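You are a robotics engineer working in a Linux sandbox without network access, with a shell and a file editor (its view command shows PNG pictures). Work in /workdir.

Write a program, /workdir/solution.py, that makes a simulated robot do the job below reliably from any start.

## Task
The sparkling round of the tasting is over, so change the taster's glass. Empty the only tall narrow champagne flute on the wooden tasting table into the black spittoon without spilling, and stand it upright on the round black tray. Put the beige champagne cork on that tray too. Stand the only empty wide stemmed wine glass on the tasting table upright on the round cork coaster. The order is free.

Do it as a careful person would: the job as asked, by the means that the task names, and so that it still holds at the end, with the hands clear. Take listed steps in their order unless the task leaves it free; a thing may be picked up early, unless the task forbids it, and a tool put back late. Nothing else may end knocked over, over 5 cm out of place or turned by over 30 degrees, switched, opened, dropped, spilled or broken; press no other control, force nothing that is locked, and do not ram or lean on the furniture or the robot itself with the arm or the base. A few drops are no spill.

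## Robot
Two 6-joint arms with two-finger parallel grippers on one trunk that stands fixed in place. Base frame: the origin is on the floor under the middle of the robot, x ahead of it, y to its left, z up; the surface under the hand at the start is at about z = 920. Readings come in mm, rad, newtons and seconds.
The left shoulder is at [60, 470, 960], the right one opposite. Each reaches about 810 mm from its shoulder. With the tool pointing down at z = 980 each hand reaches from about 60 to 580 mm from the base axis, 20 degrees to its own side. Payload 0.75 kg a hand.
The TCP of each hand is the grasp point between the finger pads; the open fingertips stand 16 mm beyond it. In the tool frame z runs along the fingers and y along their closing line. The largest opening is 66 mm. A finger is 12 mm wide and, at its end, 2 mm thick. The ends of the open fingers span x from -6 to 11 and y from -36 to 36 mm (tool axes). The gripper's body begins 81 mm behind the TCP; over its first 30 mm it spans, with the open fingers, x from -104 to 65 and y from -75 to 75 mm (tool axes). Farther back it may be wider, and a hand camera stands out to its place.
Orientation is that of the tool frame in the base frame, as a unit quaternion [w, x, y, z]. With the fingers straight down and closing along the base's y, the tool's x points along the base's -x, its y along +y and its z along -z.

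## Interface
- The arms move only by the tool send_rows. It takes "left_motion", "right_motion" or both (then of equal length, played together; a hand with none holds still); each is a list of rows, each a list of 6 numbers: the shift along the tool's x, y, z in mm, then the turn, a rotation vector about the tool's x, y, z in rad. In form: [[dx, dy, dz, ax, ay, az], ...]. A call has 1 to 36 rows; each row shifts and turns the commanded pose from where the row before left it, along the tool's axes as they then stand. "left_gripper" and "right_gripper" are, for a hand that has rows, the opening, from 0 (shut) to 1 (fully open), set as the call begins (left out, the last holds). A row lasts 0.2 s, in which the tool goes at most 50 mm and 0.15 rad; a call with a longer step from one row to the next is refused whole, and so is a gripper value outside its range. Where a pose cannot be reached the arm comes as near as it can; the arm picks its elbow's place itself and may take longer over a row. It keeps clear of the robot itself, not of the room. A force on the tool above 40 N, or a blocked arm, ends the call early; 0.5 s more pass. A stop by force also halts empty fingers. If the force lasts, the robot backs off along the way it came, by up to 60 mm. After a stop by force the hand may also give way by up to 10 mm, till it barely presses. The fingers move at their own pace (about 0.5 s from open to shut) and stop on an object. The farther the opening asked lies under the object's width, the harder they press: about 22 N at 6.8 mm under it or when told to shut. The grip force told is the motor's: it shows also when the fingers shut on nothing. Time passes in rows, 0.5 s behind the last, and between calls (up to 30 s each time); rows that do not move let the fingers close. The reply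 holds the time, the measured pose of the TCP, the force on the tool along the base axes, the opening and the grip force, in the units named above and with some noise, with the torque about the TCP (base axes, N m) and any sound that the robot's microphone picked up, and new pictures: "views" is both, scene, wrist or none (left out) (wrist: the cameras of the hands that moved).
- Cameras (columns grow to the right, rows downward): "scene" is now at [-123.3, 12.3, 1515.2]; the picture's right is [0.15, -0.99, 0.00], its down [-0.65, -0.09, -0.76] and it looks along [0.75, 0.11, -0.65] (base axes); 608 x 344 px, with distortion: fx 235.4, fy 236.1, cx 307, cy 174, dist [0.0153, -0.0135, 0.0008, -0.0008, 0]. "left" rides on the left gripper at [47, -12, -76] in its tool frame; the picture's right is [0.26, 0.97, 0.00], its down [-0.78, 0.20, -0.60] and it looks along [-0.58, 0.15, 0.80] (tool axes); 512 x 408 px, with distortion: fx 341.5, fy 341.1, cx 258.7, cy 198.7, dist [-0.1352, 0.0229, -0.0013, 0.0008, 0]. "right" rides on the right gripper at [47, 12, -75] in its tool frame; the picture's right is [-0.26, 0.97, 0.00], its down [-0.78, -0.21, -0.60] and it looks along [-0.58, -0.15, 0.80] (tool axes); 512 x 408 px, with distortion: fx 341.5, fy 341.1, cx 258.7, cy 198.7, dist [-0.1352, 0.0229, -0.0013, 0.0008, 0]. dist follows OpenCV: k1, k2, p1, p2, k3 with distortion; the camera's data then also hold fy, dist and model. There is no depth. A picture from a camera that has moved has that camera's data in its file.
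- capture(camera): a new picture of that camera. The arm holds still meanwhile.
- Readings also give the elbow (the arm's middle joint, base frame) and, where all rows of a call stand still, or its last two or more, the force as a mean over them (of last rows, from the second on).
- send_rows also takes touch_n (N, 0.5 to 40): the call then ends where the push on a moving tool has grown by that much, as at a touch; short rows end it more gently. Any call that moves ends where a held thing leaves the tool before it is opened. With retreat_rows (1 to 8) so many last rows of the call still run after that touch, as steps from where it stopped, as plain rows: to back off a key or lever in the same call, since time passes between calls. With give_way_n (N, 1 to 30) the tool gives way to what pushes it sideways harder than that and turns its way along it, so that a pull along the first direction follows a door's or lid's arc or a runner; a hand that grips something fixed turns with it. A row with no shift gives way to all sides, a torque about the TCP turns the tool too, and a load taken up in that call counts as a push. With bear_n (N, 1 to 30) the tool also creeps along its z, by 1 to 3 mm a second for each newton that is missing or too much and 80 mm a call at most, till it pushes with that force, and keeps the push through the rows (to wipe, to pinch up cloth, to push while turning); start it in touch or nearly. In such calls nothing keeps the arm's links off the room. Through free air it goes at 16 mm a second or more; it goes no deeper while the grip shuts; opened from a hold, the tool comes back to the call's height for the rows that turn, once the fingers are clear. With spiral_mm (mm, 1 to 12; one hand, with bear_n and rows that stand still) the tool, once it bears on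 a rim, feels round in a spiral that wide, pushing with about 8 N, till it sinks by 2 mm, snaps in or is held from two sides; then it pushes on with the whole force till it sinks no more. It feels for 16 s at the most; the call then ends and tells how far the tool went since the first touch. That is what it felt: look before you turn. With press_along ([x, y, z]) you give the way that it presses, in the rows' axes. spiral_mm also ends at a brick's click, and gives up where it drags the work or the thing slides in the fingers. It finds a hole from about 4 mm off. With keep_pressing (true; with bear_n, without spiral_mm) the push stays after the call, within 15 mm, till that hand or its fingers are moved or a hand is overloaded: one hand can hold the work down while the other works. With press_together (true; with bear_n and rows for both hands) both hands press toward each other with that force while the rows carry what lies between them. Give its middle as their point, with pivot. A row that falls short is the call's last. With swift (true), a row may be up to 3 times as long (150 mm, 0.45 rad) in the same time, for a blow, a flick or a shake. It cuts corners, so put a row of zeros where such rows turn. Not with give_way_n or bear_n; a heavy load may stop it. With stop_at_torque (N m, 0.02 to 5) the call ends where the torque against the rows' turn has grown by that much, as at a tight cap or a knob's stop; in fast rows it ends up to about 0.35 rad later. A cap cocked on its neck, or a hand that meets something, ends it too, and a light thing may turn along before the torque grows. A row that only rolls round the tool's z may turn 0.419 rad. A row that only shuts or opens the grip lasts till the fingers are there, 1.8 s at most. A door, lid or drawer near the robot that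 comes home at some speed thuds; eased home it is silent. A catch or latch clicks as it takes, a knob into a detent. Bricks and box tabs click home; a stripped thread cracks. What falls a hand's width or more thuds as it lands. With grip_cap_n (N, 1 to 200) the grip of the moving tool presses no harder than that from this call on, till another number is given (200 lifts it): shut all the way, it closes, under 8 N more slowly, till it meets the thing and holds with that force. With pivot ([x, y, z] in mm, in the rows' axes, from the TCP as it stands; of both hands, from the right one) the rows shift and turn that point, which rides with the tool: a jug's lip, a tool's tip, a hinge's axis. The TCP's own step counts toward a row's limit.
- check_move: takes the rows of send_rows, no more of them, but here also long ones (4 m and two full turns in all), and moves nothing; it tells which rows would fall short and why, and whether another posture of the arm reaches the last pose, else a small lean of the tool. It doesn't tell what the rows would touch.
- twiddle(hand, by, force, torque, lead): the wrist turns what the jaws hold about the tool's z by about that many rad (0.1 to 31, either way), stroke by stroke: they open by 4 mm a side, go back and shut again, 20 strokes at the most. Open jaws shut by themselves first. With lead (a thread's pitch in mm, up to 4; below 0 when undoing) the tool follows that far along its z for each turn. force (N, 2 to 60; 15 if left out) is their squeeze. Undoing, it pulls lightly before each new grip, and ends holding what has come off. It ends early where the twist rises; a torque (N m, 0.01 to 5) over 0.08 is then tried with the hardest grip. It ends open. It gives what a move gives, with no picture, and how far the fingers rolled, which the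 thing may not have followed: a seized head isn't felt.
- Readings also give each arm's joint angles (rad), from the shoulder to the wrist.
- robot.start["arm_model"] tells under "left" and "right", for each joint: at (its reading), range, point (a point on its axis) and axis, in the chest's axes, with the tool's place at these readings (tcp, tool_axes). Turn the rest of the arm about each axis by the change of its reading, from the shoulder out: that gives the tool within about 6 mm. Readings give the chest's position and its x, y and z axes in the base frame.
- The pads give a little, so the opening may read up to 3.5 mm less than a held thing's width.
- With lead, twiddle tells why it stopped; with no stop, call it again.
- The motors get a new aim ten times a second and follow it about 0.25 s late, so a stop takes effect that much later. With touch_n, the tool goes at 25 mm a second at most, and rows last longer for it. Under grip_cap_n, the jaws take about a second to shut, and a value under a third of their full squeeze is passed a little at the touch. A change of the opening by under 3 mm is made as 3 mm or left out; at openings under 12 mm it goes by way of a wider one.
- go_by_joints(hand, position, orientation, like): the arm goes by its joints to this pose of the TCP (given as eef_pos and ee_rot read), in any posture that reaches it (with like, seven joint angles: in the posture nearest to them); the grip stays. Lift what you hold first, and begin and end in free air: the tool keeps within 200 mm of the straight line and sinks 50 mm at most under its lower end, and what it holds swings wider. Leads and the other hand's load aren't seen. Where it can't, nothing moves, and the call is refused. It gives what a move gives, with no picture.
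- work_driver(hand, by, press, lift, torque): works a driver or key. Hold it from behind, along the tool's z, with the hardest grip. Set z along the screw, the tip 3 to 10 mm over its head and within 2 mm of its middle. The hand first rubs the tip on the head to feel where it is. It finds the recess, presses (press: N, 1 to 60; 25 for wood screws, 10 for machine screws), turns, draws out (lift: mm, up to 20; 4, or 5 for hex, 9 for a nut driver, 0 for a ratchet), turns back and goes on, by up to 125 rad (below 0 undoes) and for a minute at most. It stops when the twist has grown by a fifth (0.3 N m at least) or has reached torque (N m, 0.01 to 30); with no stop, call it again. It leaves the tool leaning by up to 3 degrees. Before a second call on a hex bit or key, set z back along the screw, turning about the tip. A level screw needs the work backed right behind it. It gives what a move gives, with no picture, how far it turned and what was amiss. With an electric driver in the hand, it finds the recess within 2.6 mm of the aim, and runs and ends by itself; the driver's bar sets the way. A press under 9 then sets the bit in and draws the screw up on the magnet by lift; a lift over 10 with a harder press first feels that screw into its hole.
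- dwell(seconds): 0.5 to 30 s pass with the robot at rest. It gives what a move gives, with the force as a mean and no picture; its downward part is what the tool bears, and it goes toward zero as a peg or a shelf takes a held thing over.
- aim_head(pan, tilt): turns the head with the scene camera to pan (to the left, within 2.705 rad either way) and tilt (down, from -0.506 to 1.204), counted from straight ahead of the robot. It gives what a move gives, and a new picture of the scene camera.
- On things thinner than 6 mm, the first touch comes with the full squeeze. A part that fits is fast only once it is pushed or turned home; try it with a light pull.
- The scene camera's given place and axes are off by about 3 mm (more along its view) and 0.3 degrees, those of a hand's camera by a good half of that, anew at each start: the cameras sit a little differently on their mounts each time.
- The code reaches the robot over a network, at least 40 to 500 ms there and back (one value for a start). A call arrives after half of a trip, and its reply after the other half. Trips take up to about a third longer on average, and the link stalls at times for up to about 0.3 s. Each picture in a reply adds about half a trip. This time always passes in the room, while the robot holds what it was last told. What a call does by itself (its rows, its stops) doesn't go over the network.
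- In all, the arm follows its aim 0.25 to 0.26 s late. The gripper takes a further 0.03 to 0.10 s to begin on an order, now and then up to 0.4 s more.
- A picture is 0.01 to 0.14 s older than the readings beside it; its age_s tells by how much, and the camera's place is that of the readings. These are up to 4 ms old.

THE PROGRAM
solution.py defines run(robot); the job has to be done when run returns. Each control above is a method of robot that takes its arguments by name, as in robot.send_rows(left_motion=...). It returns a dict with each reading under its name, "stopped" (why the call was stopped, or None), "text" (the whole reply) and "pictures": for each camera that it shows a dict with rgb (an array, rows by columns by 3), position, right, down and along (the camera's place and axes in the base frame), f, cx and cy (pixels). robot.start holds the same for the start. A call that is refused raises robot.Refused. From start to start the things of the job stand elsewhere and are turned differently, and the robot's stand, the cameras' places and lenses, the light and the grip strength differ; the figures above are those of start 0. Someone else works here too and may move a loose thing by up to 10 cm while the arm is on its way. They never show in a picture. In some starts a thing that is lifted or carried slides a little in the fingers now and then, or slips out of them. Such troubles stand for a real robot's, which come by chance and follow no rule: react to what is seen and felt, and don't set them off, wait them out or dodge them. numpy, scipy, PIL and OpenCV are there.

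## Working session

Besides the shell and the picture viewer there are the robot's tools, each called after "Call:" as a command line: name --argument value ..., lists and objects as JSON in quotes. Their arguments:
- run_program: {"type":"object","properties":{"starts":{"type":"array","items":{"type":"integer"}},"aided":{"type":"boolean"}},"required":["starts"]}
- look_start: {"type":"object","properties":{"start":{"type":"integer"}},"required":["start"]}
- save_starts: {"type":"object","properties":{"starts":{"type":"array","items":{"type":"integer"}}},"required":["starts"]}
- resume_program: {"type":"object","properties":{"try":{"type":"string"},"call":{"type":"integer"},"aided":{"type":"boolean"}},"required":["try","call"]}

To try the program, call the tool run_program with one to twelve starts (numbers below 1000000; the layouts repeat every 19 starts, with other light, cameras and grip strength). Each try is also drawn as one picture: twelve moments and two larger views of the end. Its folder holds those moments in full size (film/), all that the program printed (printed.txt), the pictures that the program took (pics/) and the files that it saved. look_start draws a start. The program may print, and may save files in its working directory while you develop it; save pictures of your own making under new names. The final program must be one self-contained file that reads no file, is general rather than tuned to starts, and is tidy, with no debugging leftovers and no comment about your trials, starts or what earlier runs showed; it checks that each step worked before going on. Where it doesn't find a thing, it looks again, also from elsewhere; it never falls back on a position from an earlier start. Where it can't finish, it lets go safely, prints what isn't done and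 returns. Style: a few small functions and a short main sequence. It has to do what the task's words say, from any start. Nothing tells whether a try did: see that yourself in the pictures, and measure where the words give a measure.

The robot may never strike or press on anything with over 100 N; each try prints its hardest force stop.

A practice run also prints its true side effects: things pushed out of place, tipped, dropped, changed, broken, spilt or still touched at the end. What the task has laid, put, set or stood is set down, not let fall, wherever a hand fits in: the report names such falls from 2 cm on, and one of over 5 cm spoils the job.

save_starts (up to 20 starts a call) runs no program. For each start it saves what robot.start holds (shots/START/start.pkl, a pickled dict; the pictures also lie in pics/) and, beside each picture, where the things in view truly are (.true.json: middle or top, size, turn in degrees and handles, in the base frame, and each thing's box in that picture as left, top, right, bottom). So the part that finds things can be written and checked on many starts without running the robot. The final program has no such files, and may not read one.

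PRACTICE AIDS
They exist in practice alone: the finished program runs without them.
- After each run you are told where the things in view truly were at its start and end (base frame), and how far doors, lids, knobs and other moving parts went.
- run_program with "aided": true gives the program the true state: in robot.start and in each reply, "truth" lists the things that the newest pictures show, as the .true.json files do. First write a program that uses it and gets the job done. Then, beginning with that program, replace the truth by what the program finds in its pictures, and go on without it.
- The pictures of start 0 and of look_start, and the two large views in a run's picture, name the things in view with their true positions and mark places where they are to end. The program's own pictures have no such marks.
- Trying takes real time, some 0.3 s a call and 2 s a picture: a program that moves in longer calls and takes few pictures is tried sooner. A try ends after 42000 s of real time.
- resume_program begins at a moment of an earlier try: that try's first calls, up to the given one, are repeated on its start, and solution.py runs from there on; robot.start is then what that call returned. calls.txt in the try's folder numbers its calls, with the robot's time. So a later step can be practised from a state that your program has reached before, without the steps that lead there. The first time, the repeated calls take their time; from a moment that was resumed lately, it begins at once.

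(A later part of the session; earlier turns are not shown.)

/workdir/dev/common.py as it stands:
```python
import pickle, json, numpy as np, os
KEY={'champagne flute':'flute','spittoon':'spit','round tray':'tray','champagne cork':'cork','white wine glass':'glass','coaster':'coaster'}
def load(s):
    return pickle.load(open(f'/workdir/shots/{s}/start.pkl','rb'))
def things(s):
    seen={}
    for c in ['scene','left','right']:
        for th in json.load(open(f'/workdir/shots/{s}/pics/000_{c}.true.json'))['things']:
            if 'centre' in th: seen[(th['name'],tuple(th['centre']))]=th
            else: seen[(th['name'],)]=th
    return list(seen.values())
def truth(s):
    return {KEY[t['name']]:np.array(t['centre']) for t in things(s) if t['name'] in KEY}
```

View /workdir/v/top.png

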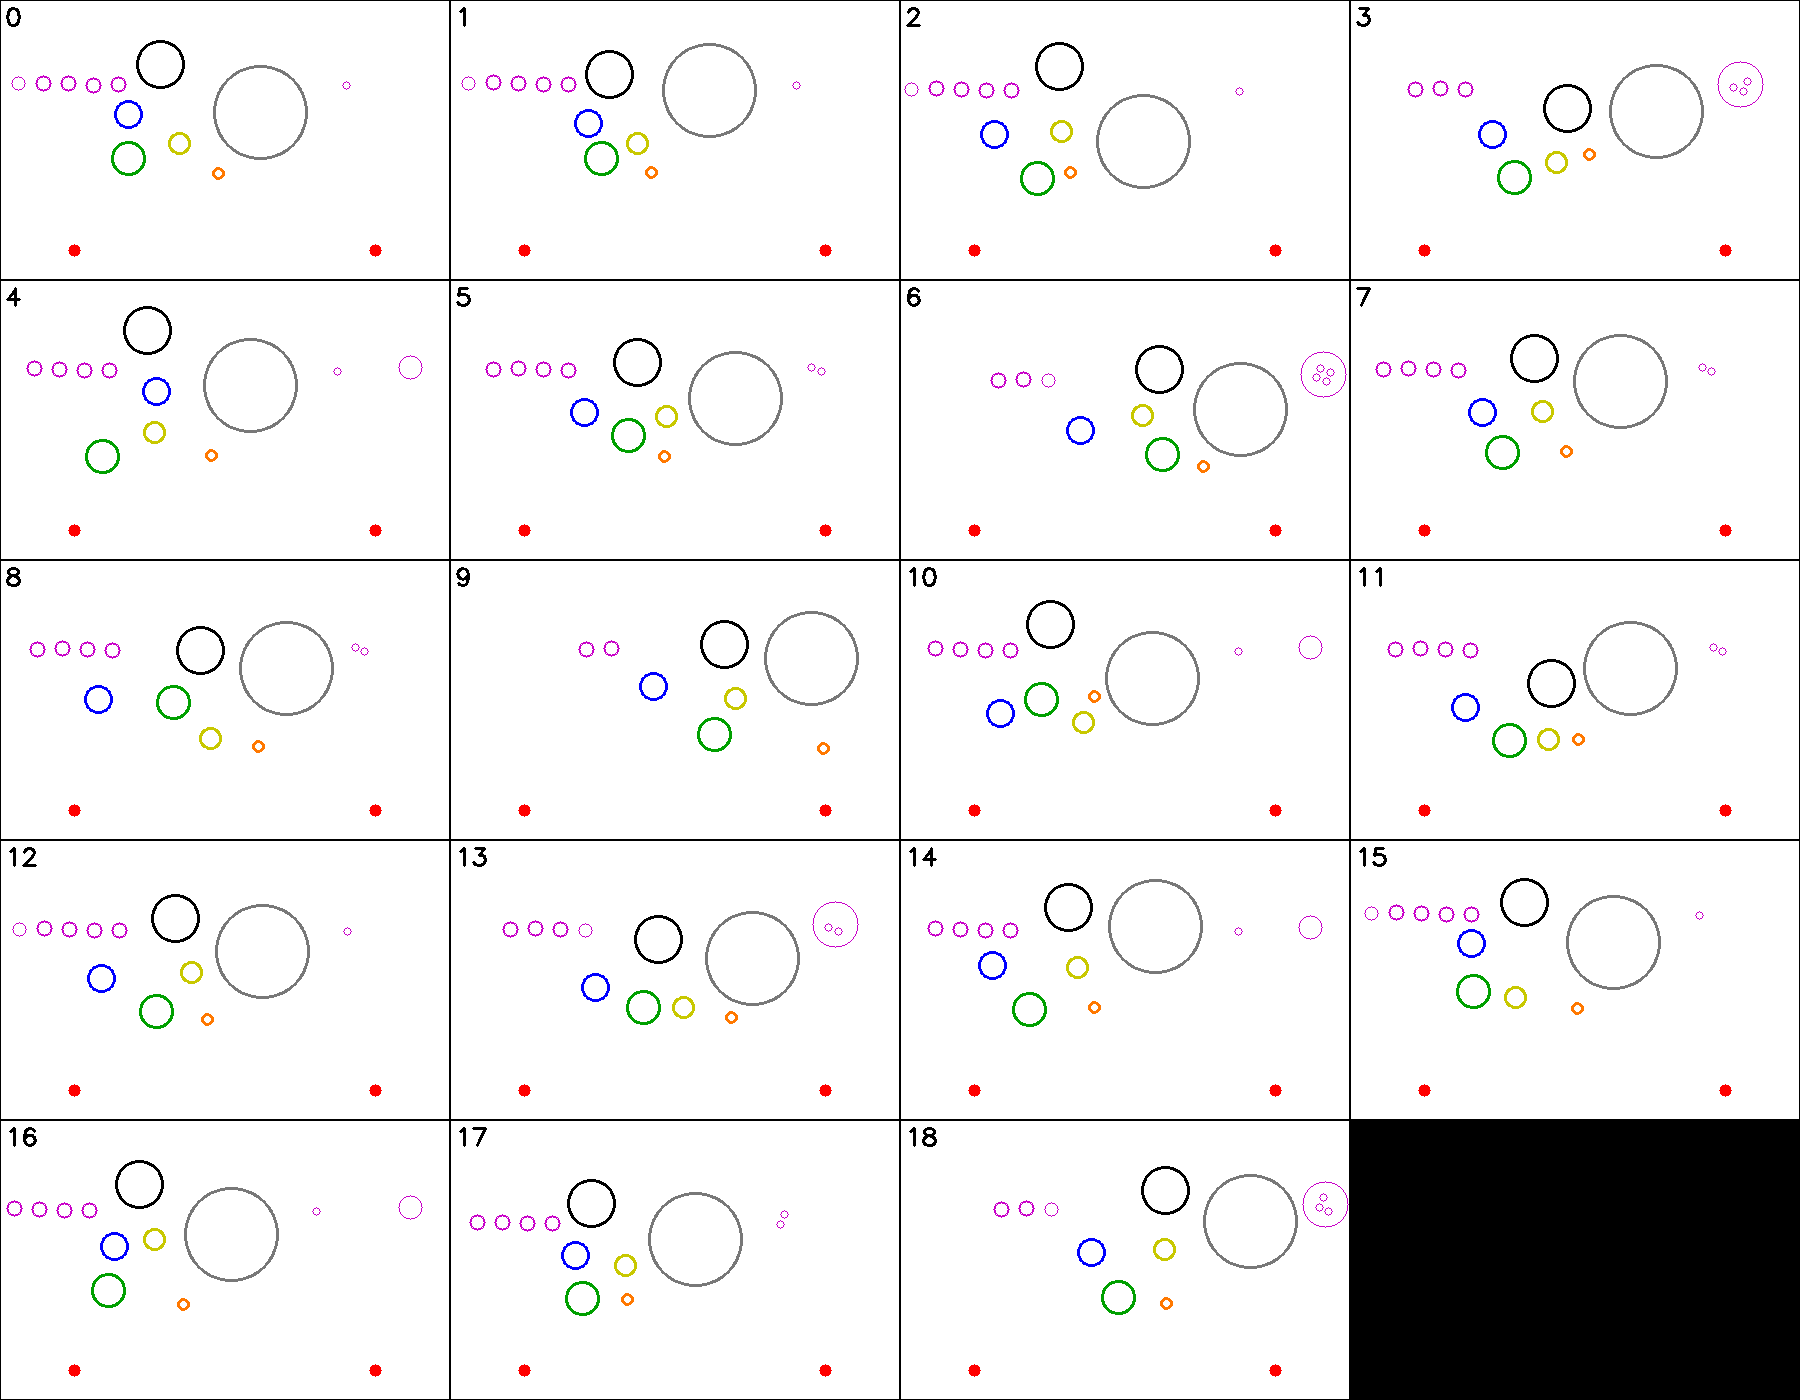

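View /workdir/v/m2.png

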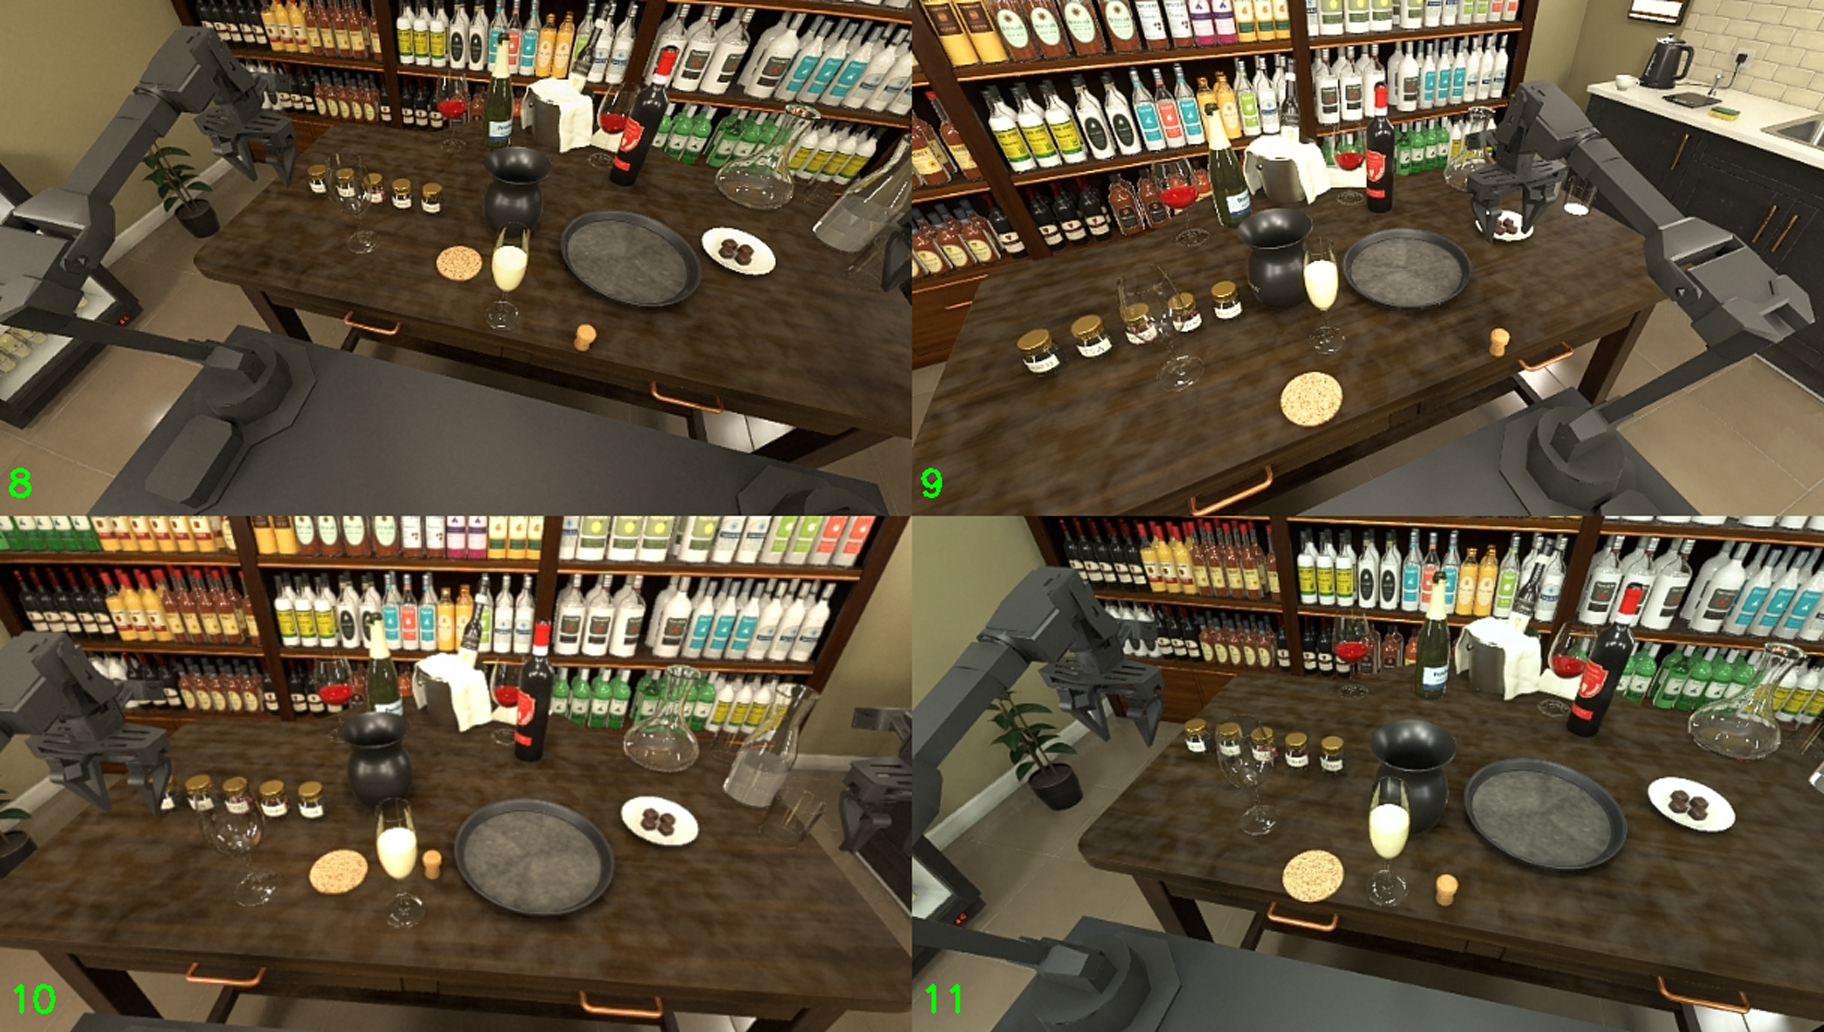

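```bash
cd /workdir; cat > solution.py <<'E'
import numpy as np, pickle, time
from scipy.spatial.transform import Rotation as Rot
np.set_printoptions(precision=3, suppress=True, linewidth=200)
def frame(heading, pitch, roll=0):
    z=np.array([np.cos(heading)*np.cos(pitch),np.sin(heading)*np.cos(pitch),-np.sin(pitch)])
    y=np.array([-np.sin(heading),np.cos(heading),0])
    return np.column_stack([np.cross(y,z),y,z])@Rot.from_rotvec([0,0,roll]).as_matrix()
def quat(R): return list(map(float,np.roll(Rot.from_matrix(R).as_quat(),1)))
def pose(r,h): return np.array(r[h+'_eef_pos']), Rot.from_quat(np.roll(r[h+'_ee_rot'],-1)).as_matrix()
LOG=[]
def show(tag,r,h='left'):
    LOG.append((tag,r))
    p,R=pose(r,h)
    print(tag,r['clock'],p,'z',R[:,2],'y',R[:,1],'q',r[h+'_joint angles'],'F',r[h+'_wrist_force'],r['stopped'])
def rows(p0,R0,p1,R1,step=25,turn=0.1):
    rv=Rot.from_matrix(R0.T@R1).as_rotvec()
    n=int(max(1,np.ceil(np.linalg.norm(p1-p0)/step),np.ceil(np.linalg.norm(rv)/turn)))
    out=[];R=R0
    for i in range(n):
        out.append([*map(float,R.T@(p1-p0)/n),*map(float,rv/n)]);R=R@Rot.from_rotvec(rv/n).as_matrix()
    return out
def run(robot):
    r=robot.start; show('start',r)
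    print([k for k in r]); print(dir(robot))
    for i in range(3):
        r=robot.send_rows(left_motion=[[0]*6]); show('zero',r)
    print(r['text'])
    r=robot.aim_head(pan=0.5,tilt=0.75); show('head',r)
    g=np.array([487.,303,990]); h=np.radians(-30)
    R=frame(h,np.radians(10)); d=np.array([np.cos(h),np.sin(h),0])
    p=g-d*160+[0,0,90]
    r=robot.go_by_joints(hand='left',position=list(map(float,p)),orientation=quat(R),like=[0.3,-0.5,0,2.6,0,-0.9,0]); print(p,R[:,2]); show('joints',r); print(r['text'])
    r=robot.send_rows(left_motion=[[0]*6],views='both'); show('zero',r)
    for t in [g-d*160+[0,0,20],g-d*110+[0,0,20],g-d*70+[0,0,15],g-d*35+[0,0,15]]:
        r=robot.send_rows(left_motion=rows(p,R,t,R),views='both'); p=t; print(p); show('mv',r)
    print(robot.check_move(left_motion=[[0,0,-300,0,0,0]]))
    t=g-d*140+[0,0,160]
    r=robot.send_rows(left_motion=rows(p,R,t,R),views='both'); p=t; print(p); show('mv',r)
    R2=frame(h,np.radians(40));t=g-d*100+[0,0,180]
    r=robot.send_rows(left_motion=rows(p,R,t,R2),views='both'); p=t; print(p); show('mv',r)
    r=robot.capture(camera='right'); show('cap',r); print(r.keys())
    pickle.dump(LOG,open('log.pkl','wb'))
E
```

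```text
(no output)
```

Call:
run_program --starts '[0]' --aided true

```text
start 0: the program crashed; ended at 23 s after 14 calls; force stops 0; side effects: none; picture: runs/002_start0/film.png
truly, at the start (base frame, mm): champagne flute middle [394.0, 142.0, 1028.0], turned -23.0 degrees; spittoon middle [641.0, 201.0, 1003.0], turned 77.0 degrees; round tray middle [491.0, -110.0, 932.0], turned -90.0 degrees; champagne cork middle [303.0, 19.0, 944.0], turned -179.0 degrees; white wine glass middle [487.0, 303.0, 1026.0], turned 10.0 degrees; coaster middle [348.0, 303.0, 923.0], turned 174.0 degrees; jar lid middle [582.0, 489.0, 981.0], turned -94.0 degrees; jar lid middle [578.0, 411.0, 981.0], turned -87.0 degrees; jar lid middle [584.0, 567.0, 981.0], turned -92.0 degrees; aroma jar middle [582.0, 489.0, 952.0], turned -94.0 degrees; aroma jar middle [578.0, 411.0, 952.0], turned -87.0 degrees; jar lid middle [580.0, 333.0, 981.0], turned -96.0 degrees; aroma jar middle [584.0, 567.0, 952.0], turned -92.0 degrees; dark chocolate middle [577.0, -379.0, 933.0], turned -157.0 degrees; jar lid middle [582.0, 645.0, 981.0], turned -101.0 degrees; aroma jar middle [580.0, 333.0, 952.0], turned -96.0 degrees
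truly, at the end (base frame, mm): champagne flute middle [394.0, 142.0, 1028.0], turned -23.0 degrees; spittoon middle [641.0, 201.0, 1003.0], turned 77.0 degrees; round tray middle [491.0, -110.0, 932.0], turned -90.0 degrees; champagne cork middle [303.0, 19.0, 944.0], turned -179.0 degrees; white wine glass middle [487.0, 303.0, 1026.0], turned 10.0 degrees; coaster middle [348.0, 303.0, 923.0], turned 174.0 degrees; jar lid middle [580.0, 333.0, 981.0], turned -96.0 degrees; jar lid middle [578.0, 411.0, 981.0], turned -87.0 degrees; aroma jar middle [580.0, 333.0, 952.0], turned -96.0 degrees; aroma jar middle [578.0, 411.0, 952.0], turned -87.0 degrees; jar lid middle [582.0, 489.0, 981.0], turned -94.0 degrees; aroma jar middle [582.0, 489.0, 952.0], turned -94.0 degrees; jar lid middle [584.0, 567.0, 981.0], turned -92.0 degrees; aroma jar middle [584.0, 567.0, 952.0], turned -92.0 degrees; dark chocolate middle [577.0, -379.0, 933.0], turned -157.0 degrees; jar lid middle [582.0, 645.0, 981.0], turned -101.0 degrees
truly, parts that move: left table drawer slides from 0 (shut) to 340 (open) mm: 0 at the start, 0 to 0 on the way, 0 at the end
tre': [580.0, 333.0, 981.0], 'size': [46.0, 46.0, 13.0], 'yaw': -96.0, 'tilt': 0, 'foot_top_z': [974.0, 987.0]}, {'name': 'aroma jar', 'centre': [580.0, 333.0, 952.0], 'size': [54.0, 54.0, 64.0], 'yaw': -96.0, 'tilt': 0, 'foot_top_z': [920.0, 984.0]}, {'name': 'jar lid', 'centre': [578.0, 411.0, 981.0], 'size': [46.0, 46.0, 13.0], 'yaw': -87.0, 'tilt': 0, 'foot_top_z': [974.0, 987.0]}, {'name': 'aroma jar', 'centre': [578.0, 411.0, 952.0], 'size': [54.0, 54.0, 64.0], 'yaw': -87.0, 'tilt': 0, 'foot_top_z': [920.0, 984.0]}, {'name': 'left table drawer', 'centre': [515.0, 282.0, 799.0], 'handles': [[302.0, 282.0, 814.0]], 'moves':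 'slides', 'axis': [-1.0, 0.0, 0.0], 'now': 0.0, 'shut_open': [0.0, 340.0]}, {'name': 'jar lid', 'centre': [582.0, 489.0, 981.0], 'size': [46.0, 46.0, 13.0], 'yaw': -94.0, 'tilt': 0, 'foot_top_z': [974.0, 987.0]}, {'name': 'jar lid', 'centre': [584.0, 567.0, 981.0], 'size': [46.0, 46.0, 13.0], 'yaw': -92.0, 'tilt': 0, 'foot_top_z': [974.0, 987.0]}, {'name': 'aroma jar', 'centre': [584.0, 567.0, 952.0], 'size': [54.0, 54.0, 64.0], 'yaw': -92.0, 'tilt': 0, 'foot_top_z': [920.0, 984.0]}, {'name': 'jar lid', 'centre': [582.0, 645.0, 981.0], 'size': [46.0, 46.0, 13.0], 'yaw': -101.0, 'tilt': 0, 'foot_top_z': [974.0, 987.0]}, {'name': 'aroma jar', 'centre': [582.0, 645.0, 952.0], 'size': [54.0, 54.0, 64.0], 'yaw': -101.0, 'tilt': 0, 'foot_top_z': [920.0, 984.0]}], 'pictures': {}}
[ 365.756  373.    1150.   ]
mv 19.8 [ 368.7  371.3 1137.6] z [ 0.847 -0.492 -0.201] y [ 0.5    0.866 -0.015] q [0.002, -0.737, 0.0, 2.456, -1.721, -0.518, 1.642] F [1.2, -3.6, -8.2] None
[ 400.397  353.    1170.   ]
mv 22.2 [ 399.1  355.8 1163.2] z [ 0.658 -0.38  -0.65 ] y [ 0.497  0.868 -0.003] q [0.182, -0.483, 0.0, 1.922, -2.81, -0.895, 2.705] F [-8.8, 3.5, -9.5] None
Traceback (most recent call last):
  File "solution.py", line 41, in run
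    r=robot.capture(camera='right'); show('cap',r); print(r.keys())
                                     ~~~~^^^^^^^^^
  File "solution.py", line 13, in show
    p,R=pose(r,h)
        ~~~~^^^^^
  File "solution.py", line 9, in pose
    def pose(r,h): return np.array(r[h+'_eef_pos']), Rot.from_quat(np.roll(r[h+'_ee_rot'],-1)).as_matrix()
                                   ~^^^^^^^^^^^^^^
KeyError: 'left_eef_pos'
```

```bash
cd /workdir; ls -R runs | head -80; cut -c1-330 runs/002_start0/printed.txt | head -70; cat runs/002_start0/calls.txt | cut -c1-200
```

```text
runs:
002_start0

runs/002_start0:
calls.txt
film
film.png
pics
printed.txt
solution.py

runs/002_start0/film:
00_0s.png
01_5s.png
02_10s.png
03_10s.png
04_12s.png
05_13s.png
06_15s.png
07_17s.png
08_20s.png
09_20s.png
10_22s.png
11_23s.png

runs/002_start0/pics:
000_left.json
000_left.png
000_right.json
000_right.png
000_scene.json
000_scene.png
004_scene.json
004_scene.png
006_left.json
006_left.png
006_scene.json
006_scene.png
007_left.json
007_left.png
007_scene.json
007_scene.png
008_left.json
008_left.png
008_scene.json
008_scene.png
009_left.json
009_left.png
009_scene.json
009_scene.png
010_left.json
010_left.png
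010_scene.json
010_scene.png
012_left.json
012_left.png
012_scene.json
012_scene.png
013_left.json
013_left.png
013_scene.json
013_scene.png
014_right.json
014_right.png
start 0.0 [ 300.4  469.5 1157.9] z [-0.006  0.002 -1.   ] y [-0.002  1.     0.002] q [0.002, -0.335, 0.0, 1.585, -0.002, 1.901, 0.002] F [-0.2, 0.5, 0.2] None
['stopped', 'text', 'clock', 'left_eef_pos', 'left_ee_rot', 'left_wrist_force', 'left_moment', 'left_width', 'left_grip_force', 'left_joint angles', 'left_elbow', 'right_eef_pos', 'right_ee_rot', 'right_wrist_force', 'right_moment', 'right_width', 'right_grip_force', 'right_joint angles', 'right_elbow', 'chest position', 'chest 
['Refused', '__class__', '__delattr__', '__dict__', '__dir__', '__doc__', '__eq__', '__firstlineno__', '__format__', '__ge__', '__getattr__', '__getattribute__', '__getstate__', '__gt__', '__hash__', '__init__', '__init_subclass__', '__le__', '__lt__', '__module__', '__ne__', '__new__', '__reduce__', '__reduce_ex__', '__repr__',
zero 0.9 [ 300.4  469.5 1157.9] z [-0.006  0.002 -1.   ] y [-0.002  1.     0.002] q [0.002, -0.335, 0.0, 1.585, -0.002, 1.901, 0.002] F [-0.8, 1.0, -1.9] None
zero 2.0 [ 300.4  469.5 1158. ] z [-0.006  0.002 -1.   ] y [0.    1.    0.002] q [0.003, -0.335, 0.0, 1.585, -0.002, 1.901, 0.002] F [-1.5, 0.1, -0.8] None
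zero 3.0 [ 300.4  469.5 1158. ] z [-0.006  0.002 -1.   ] y [0.    1.    0.002] q [0.003, -0.335, 0.0, 1.585, -0.002, 1.901, 0.002] F [-1.0, 1.3, -1.6] None
clock: 3.0
left_eef_pos: [300.4, 469.5, 1158.0]
left_ee_rot: [-0.003, 0.0, 1.0, 0.001]
left_wrist_force: [-1.0, 1.3, -1.6]
left_mean force: [-0.87, 0.93, -1.44]
left_moment: [-0.06, -0.22, 0.01]
left_width: 65.9
left_grip_force: 0.2
left_joint angles: [0.003, -0.335, 0.0, 1.585, -0.002, 1.901, 0.002]
left_elbow: [17.1, 470.1, 1262.9]
right_eef_pos: [300.5, -470.1, 1158.0]
right_ee_rot: [-0.004, -0.002, 1.0, 0.0]
right_wrist_force: [0.3, -0.6, -0.6]
right_mean force: [-0.56, 0.6, -1.7]
right_moment: [-0.03, -0.29, -0.01]
right_width: 65.9
right_grip_force: 0.0
right_joint angles: [0.0, -0.335, 0.0, 1.585, 0.0, 1.901, -0.003]
right_elbow: [18.0, -470.1, 1263.1]
left joints allow a turn about the tool's z of: [2.967, -2.967]
chest position: [-0.0, 0.2, 960.0]
chest axes: [[1.0, 0.0, 0.0], [0.0, 1.0, 0.0], [0.0, 0.0, 1.0]]
head pan, tilt: [0.147, 0.71]
head 4.6 [ 300.4  469.5 1158. ] z [-0.006  0.002 -1.   ] y [0.    1.    0.002] q [0.003, -0.335, 0.0, 1.585, -0.002, 1.901, 0.002] F [-1.1, 1.1, -0.9] None
[ 348.436  383.    1080.   ] [ 0.853 -0.492 -0.174]
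joints 8.7 [ 350.4  383.  1076.8] z [ 0.851 -0.494 -0.181] y [0.502 0.865 0.001] q [-0.094, -0.742, 0.0, 2.681, -1.368, -0.621, 1.192] F [11.7, -4.3, 2.9] None
clock: 8.7
left_eef_pos: [350.4, 383.0, 1076.8]
left_ee_rot: [0.618, 0.2, 0.742, -0.166]
left_wrist_force: [11.7, -4.3, 2.9]
left_moment: [0.03, 0.04, 0.32]
left_width: 65.9
left_grip_force: 0.1
left_joint angles: [-0.094, -0.742, 0.0, 2.681, -1.368, -0.621, 1.192]
left_elbow: [-97.9, 455.1, 1221.0]
right_eef_pos: [300.3, -470.2, 1158.0]
right_ee_rot: [-0.004, -0.002, 1.0, 0.0]
right_wrist_force: [-0.5, 0.1, -0.3]
right_moment: [-0.04, -0.19, -0.01]
right_width: 65.9
right_grip_force: 0.0
right_joint angles: [0.0, -0.335, 0.0, 1.585, 0.0, 1.902, -0.003]
right_elbow: [18.0, -470.1, 1263.1]
chest position: [-0.0, 0.2, 960.0]
chest axes: [[1.0, 0.0, 0.0], [0.0, 1.0, 0.0], [0.0, 0.0, 1.0]]
head pan, tilt: [0.499, 0.752]
zero 9.7 [ 350.2  383.4 1075.9] z [ 0.85  -0.493 -0.184] y [0.502 0.865 0.   ] q [-0.096, -0.742, 0.0, 2.683, -1.368, -0.623, 1.192] F [11.3, -3.3, 3.0] None
[ 348.436  383.    1010.   ]
mv 11.5 [ 347.7  381.7 1010.2] z [ 0.851 -0.496 -0.175] y [0.505 0.863 0.011] q [-0.091, -0.539, 0.0, 2.852, -0.944, -0.78, 0.641] F [1.1, -2.7, 8.6] None
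[ 391.737  358.    1010.   ]
mv 13.4 [ 386.4  359.  1005. ] z [ 0.85  -0.494 -0.183] y [ 0.502  0.865 -0.003] q [0.079, -0.347, 0.0, 2.745, -0.675, -0.745, 0.447] F [-11.4, 3.9, -1.2] None
[ 426.378  338.    1005.   ]
mv 15.0 [420.7 341.  998.8] z [ 0.85  -0.492 -0.186] y [ 0.501  0.866 -0.002] q [0.161, -0.195, 0.0, 2.637, -0.539, -0.745, 0.346] F [-10.0, 4.0, 1.5] None
[ 456.689  320.5   1005.   ]
mv 16.6 [450.9 323.1 998.5] z [ 0.851 -0.49  -0.188] y [ 0.498  0.867 -0.005] q [0.218, -0.094, 0.0, 2.527, -0.464, -0.717, 0.305] F [-10.2, 4.8, 0.8] None
{'stopped': None, 'text': 'left hand would fall short: row 1 (row 1: joint 5 at its end (1 is at the shoulder); short by 51.0 mm and 0.0 rad; another posture of the arm reaches the last pose)', 'left hand would fall short': 'row 1 (row 1: joint 5 at its end (1 is at the shoulder); short by 51.0 mm and 0.0 rad; another posture of
[ 365.756  373.    1150.   ]
mv 19.8 [ 368.7  371.3 1137.6] z [ 0.847 -0.492 -0.201] y [ 0.5    0.866 -0.015] q [0.002, -0.737, 0.0, 2.456, -1.721, -0.518, 1.642] F [1.2, -3.6, -8.2] None
[ 400.397  353.    1170.   ]
mv 22.2 [ 399.1  355.8 1163.2] z [ 0.658 -0.38  -0.65 ] y [ 0.497  0.868 -0.003] q [0.182, -0.483, 0.0, 1.922, -2.81, -0.895, 2.705] F [-8.8, 3.5, -9.5] None
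Traceback (most recent call last):
1 0.9 s send_rows
2 2.0 s send_rows
3 3.0 s send_rows
4 4.6 s aim_head
5 8.7 s go_by_joints
6 9.7 s send_rows
7 11.5 s send_rows
8 13.4 s send_rows
9 15.0 s send_rows
10 16.6 s send_rows
11 17.3 s check_move
12 19.8 s send_rows
13 22.2 s send_rows
14 22.9 s capture
```

View /workdir/runs/002_start0/film.png

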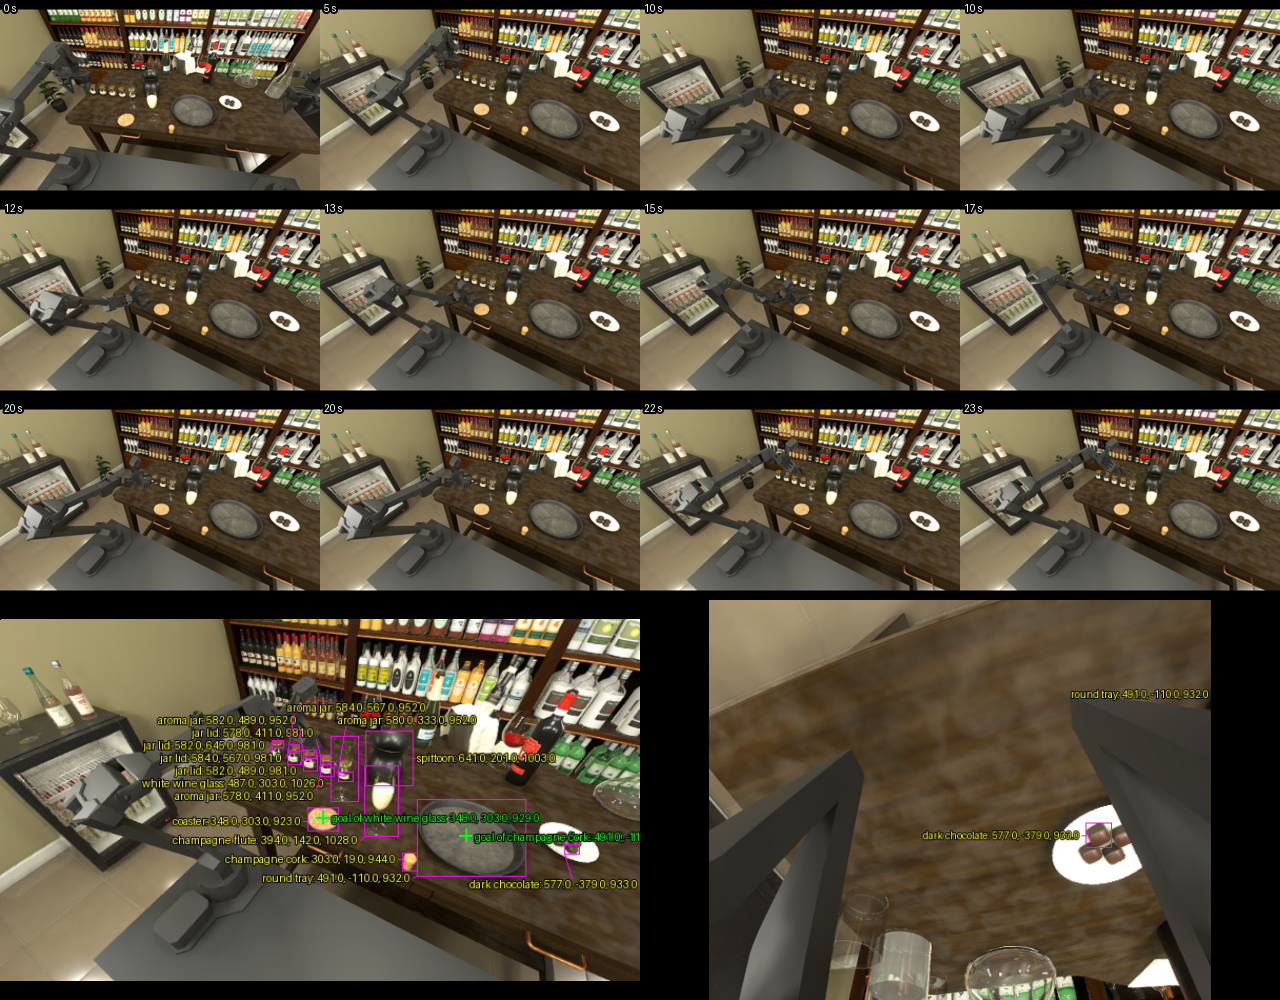

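```bash
cd /workdir; cat > dev/mont.py <<'E'
import sys, cv2, numpy as np
def mont(files,out,cols=3,scale=1.0,crop=None,gamma=1.0):
    ims=[]
    for f in files:
        im=cv2.imread(f) if isinstance(f,str) else f
        if crop: im=im[crop[1]:crop[3],crop[0]:crop[2]]
        im=cv2.resize(im,None,fx=scale,fy=scale,interpolation=cv2.INTER_CUBIC if scale>1 else cv2.INTER_AREA)
        if gamma!=1: im=(255*(im/255.)**gamma).astype(np.uint8)
        if isinstance(f,str): cv2.putText(im,f.split('/')[-1][:-4],(3,14),0,0.5,(0,255,0),1)
        ims.append(im)
    H=max(i.shape[0] for i in ims);W=max(i.shape[1] for i in ims)
    ims=[cv2.copyMakeBorder(i,0,H-i.shape[0],0,W-i.shape[1],0) for i in ims]
    while len(ims)%cols: ims.append(ims[0]*0)
    cv2.imwrite(out,np.vstack([np.hstack(ims[k:k+cols]) for k in range(0,len(ims),cols)]))
if __name__=='__main__':
    import argparse
    a=argparse.ArgumentParser();a.add_argument('f',nargs='+');a.add_argument('-o',default='/workdir/v/a.png');a.add_argument('-c',type=int,default=3);a.add_argument('-s',type=float,default=1);a.add_argument('-g',type=float,default=1);a.add_argument('--crop',type=int,nargs=4)
    a=a.parse_args(); mont(a.f,a.o,a.c,a.s,a.crop,a.g)
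E
python3 dev/mont.py runs/002_start0/pics/0{07,08,09,10,12,13}_left.png -s 1.1; python3 dev/mont.py runs/002_start0/pics/0{04,08,10,13}_scene.png -c 2 -s 3 --crop 130 70 430 250 -g 0.7 -o v/b.png
```

```text
(no output)
```

View /workdir/v/a.png

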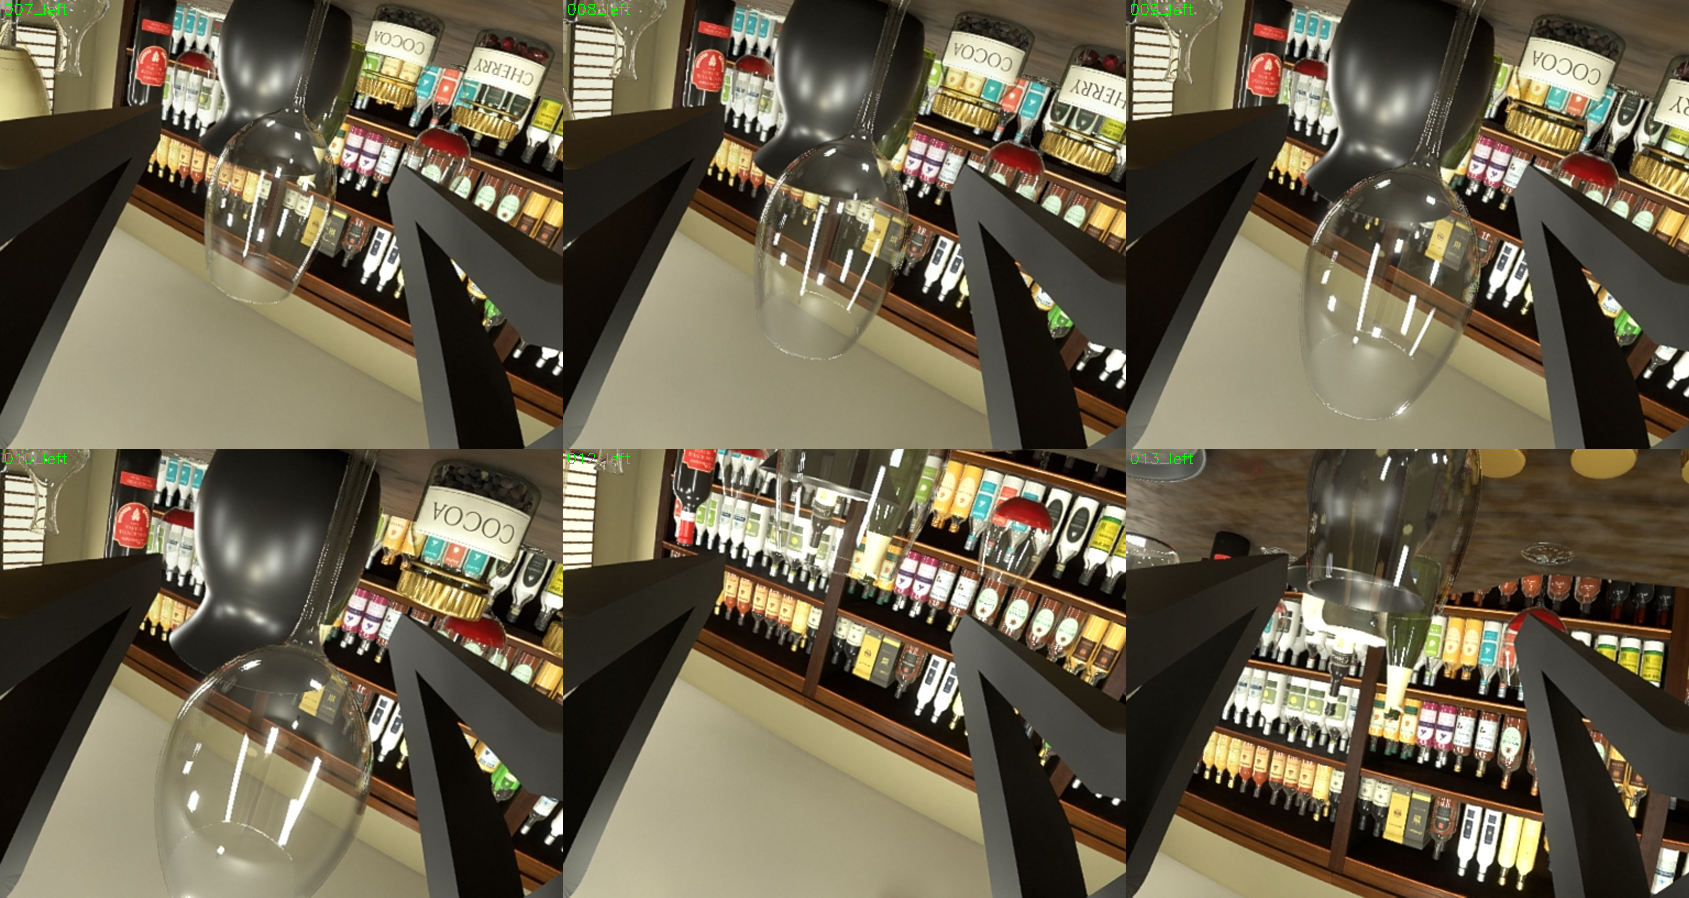

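View /workdir/v/b.png

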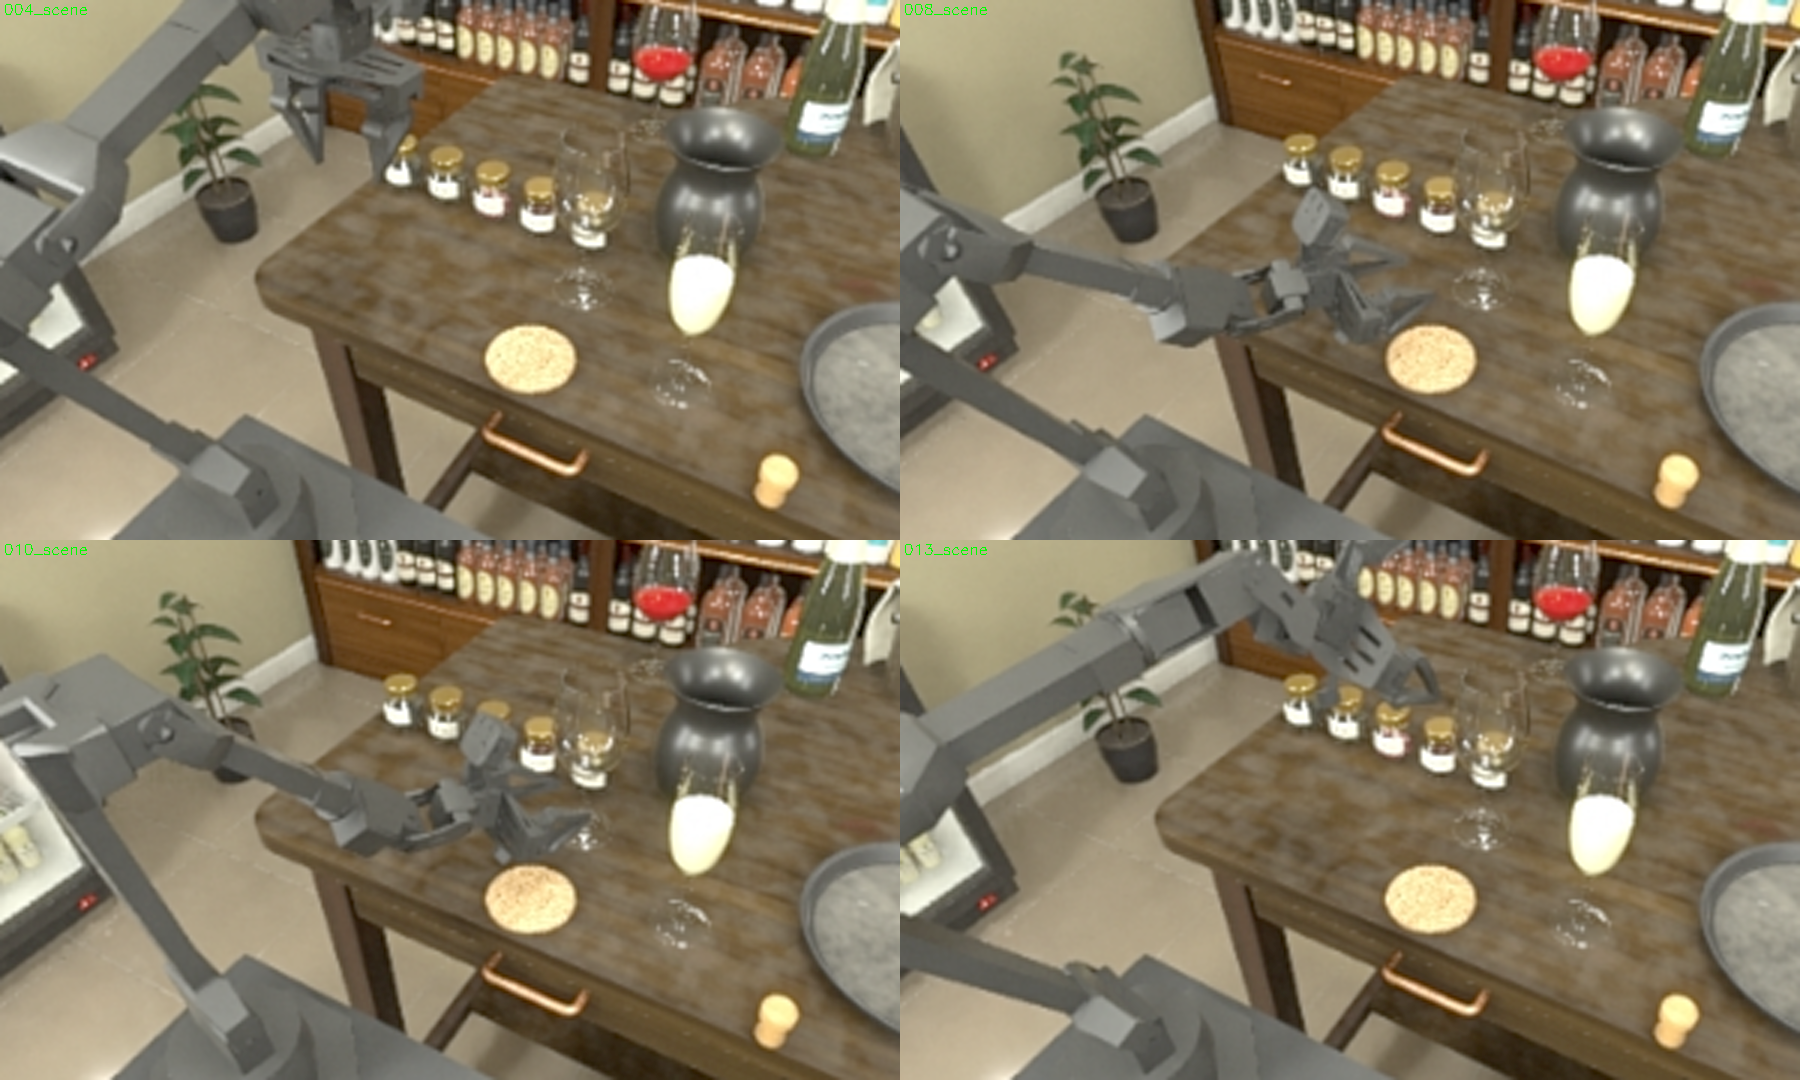

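```bash
cd /workdir; cat >> dev/common.py <<'E'
import cv2
from scipy.spatial.transform import Rotation as Rot
np.set_printoptions(precision=2, suppress=True, linewidth=200)
def pic(path):
    path=path.replace('.png','')
    c=json.load(open(path+'.json'))
    for k in('position','right','down','along','dist'): c[k]=np.array(c[k],float)
    c['rgb']=cv2.imread(path+'.png')[:,:,::-1].copy()
    return c
def proj(c,P):
    P=np.asarray(P,float)
    d=P-c['position']
    z=d@c['along']; x=d@c['right']/z; y=d@c['down']/z
    k1,k2,p1,p2,k3=c['dist']; r2=x*x+y*y
    s=1+k1*r2+k2*r2*r2
    return np.stack([c['cx']+c['f']*(x*s+2*p1*x*y+p2*(r2+2*x*x)),c['cy']+c['fy']*(y*s+p1*(r2+2*y*y)+2*p2*x*y)],-1)
def ray(c,uv):
    K=np.array([[c['f'],0,c['cx']],[0,c['fy'],c['cy']],[0,0,1]])
    n=cv2.undistortPoints(np.asarray(uv,float).reshape(-1,1,2),K,np.array(c['dist'],float)).reshape(-1,2)
    return (n[:,:1]*c['right']+n[:,1:]*c['down']+c['along']).reshape(np.shape(uv)[:-1]+(3,))
def circ(x,y,z,r,n=48):
    a=np.linspace(0,2*np.pi,n); return np.c_[x+r*np.cos(a),y+r*np.sin(a),z+0*a]
def draw(im,c,P,s=1,col=(0,255,0)):
    ok=((P-c['position'])@c['along'])>5
    uv=(proj(c,P[ok])+.5)*s-.5
    uv=uv[np.abs(uv).max(1)<5000]
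    if len(uv)>1: cv2.polylines(im,[(uv*16).astype(np.int32)],False,col,1,cv2.LINE_AA,4)
def big(c,s,g=1.0):
    im=cv2.resize(c['rgb'][:,:,::-1],None,fx=s,fy=s,interpolation=cv2.INTER_CUBIC)
    return (255*(im/255.)**g).astype(np.uint8)
E
cat > /tmp/o.py <<'E'
import sys; sys.path.insert(0,'/workdir/dev')
from common import *
from mont import mont
ims=[]
for f in ['000_left','007_left','010_left','013_left','000_right','008_left']:
    c=pic('runs/002_start0/pics/'+f); im=big(c,1.2,.8)
    for t in things(0):
        if 'size' not in t: continue
        for z in t['foot_top_z']: draw(im,c,circ(*t['centre'][:2],z,t['size'][0]/2),1.2)
        draw(im,c,np.array([[*t['centre'][:2],z] for z in np.linspace(*t['foot_top_z'],20)]),1.2,(0,0,255))
    ims.append(im)
mont(ims,'v/a.png',3)
E
python3 /tmp/o.py; cat runs/002_start0/pics/007_left.json; cat shots/0/pics/000_left.true.json
```

```text
{"position": [270.3, 412.5, 977.4], "right": [0.45, 0.8596, -0.2421], "down": [-0.2907, 0.3973, 0.8704], "along": [0.8444, -0.3213, 0.4287], "f": 341.5, "cx": 258.7, "cy": 198.7, "fy": 341.1, "dist": [-0.1352, 0.0229, -0.0013, 0.0008, 0], "model": "radial", "age_s": 0.101}{"time_s": 0.0, "things": [{"name": "champagne flute", "centre": [394.0, 142.0, 1028.0], "size": [68.0, 68.0, 217.0], "yaw": -23.0, "tilt": 0, "foot_top_z": [920.0, 1137.0]}, {"name": "spittoon", "centre": [641.0, 201.0, 1003.0], "size": [144.0, 140.0, 167.0], "yaw": 77.0, "tilt": 0, "foot_top_z": [920.0, 1087.0]}, {"name": "round tray", "centre": [491.0, -110.0, 932.0], "size": [290.0, 290.0, 24.0], "yaw": -90.0, "tilt": 0, "foot_top_z": [920.0, 944.0]}, {"name": "champagne cork", "centre": [303.0, 19.0, 944.0], "size": [32.0, 32.0, 48.0], "yaw": -179.0, "tilt": 0, "foot_top_z": [920.0, 968.0]}, {"name": "white wine glass",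 "centre": [487.0, 303.0, 1026.0], "size": [86.0, 84.0, 212.0], "yaw": 10.0, "tilt": 0, "foot_top_z": [920.0, 1132.0], "box": [-21, 216, 13, 248]}, {"name": "coaster", "centre": [348.0, 303.0, 923.0], "size": [100.0, 100.0, 6.0], "yaw": 174.0, "tilt": 0, "foot_top_z": [920.0, 926.0], "box": [-17, -27, 101, 93]}, {"name": "jar lid", "centre": [582.0, 489.0, 981.0], "size": [46.0, 46.0, 13.0], "yaw": -94.0, "tilt": 0, "foot_top_z": [974.0, 987.0], "box": [169, 277, 210, 311]}, {"name": "jar lid", "centre": [578.0, 411.0, 981.0], "size": [46.0, 46.0, 13.0], "yaw": -87.0, "tilt": 0, "foot_top_z": [974.0, 987.0], "box": [100, 262, 144, 298]}, {"name": "jar lid", "centre": [584.0, 567.0, 981.0], "size": [46.0, 46.0, 13.0], "yaw": -92.0, "tilt": 0, "foot_top_z": [974.0, 987.0], "box": [234, 289, 273, 320]}, {"name": "aroma jar", "centre": [582.0, 489.0, 952.0], "size": [54.0, 54.0, 64.0], "yaw": -94.0, "tilt": 0, "foot_top_z": [920.0, 984.0], "box": [170, 244, 215, 289]}, {"name": "aroma jar", "centre": [578.0, 411.0, 952.0], "size": [54.0, 54.0, 64.0], "yaw": -87.0, "tilt": 0, "foot_top_z": [920.0, 984.0], "box": [104, 229, 155, 279]}, {"name": "jar lid", "centre": [580.0, 333.0, 981.0], "size": [46.0, 46.0, 13.0], "yaw": -96.0, "tilt": 0, "foot_top_z": [974.0, 987.0], "box": [65, 267, 75, 285]}, {"name": "aroma jar", "centre": [584.0, 567.0, 952.0], "size": [54.0, 54.0, 64.0], "yaw": -92.0, "tilt": 0, "foot_top_z": [920.0, 984.0], "box": [231, 256, 273, 298]}, {"name": "dark chocolate", "centre": [577.0, -379.0, 933.0], "size": [27.0, 27.0, 17.0], "yaw": -157.0, "tilt": 0, "foot_top_z": [925.0, 942.0]}, {"name": "jar lid", "centre": [582.0, 645.0, 981.0], "size": [46.0, 46.0, 13.0], "yaw": -101.0, "tilt": 0, "foot_top_z": [974.0, 987.0], "box": [294, 296, 331, 326]}, {"name":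 "aroma jar", "centre": [580.0, 333.0, 952.0], "size": [54.0, 54.0, 64.0], "yaw": -96.0, "tilt": 0, "foot_top_z": [920.0, 984.0], "box": [74, 235, 93, 271]}]}
```

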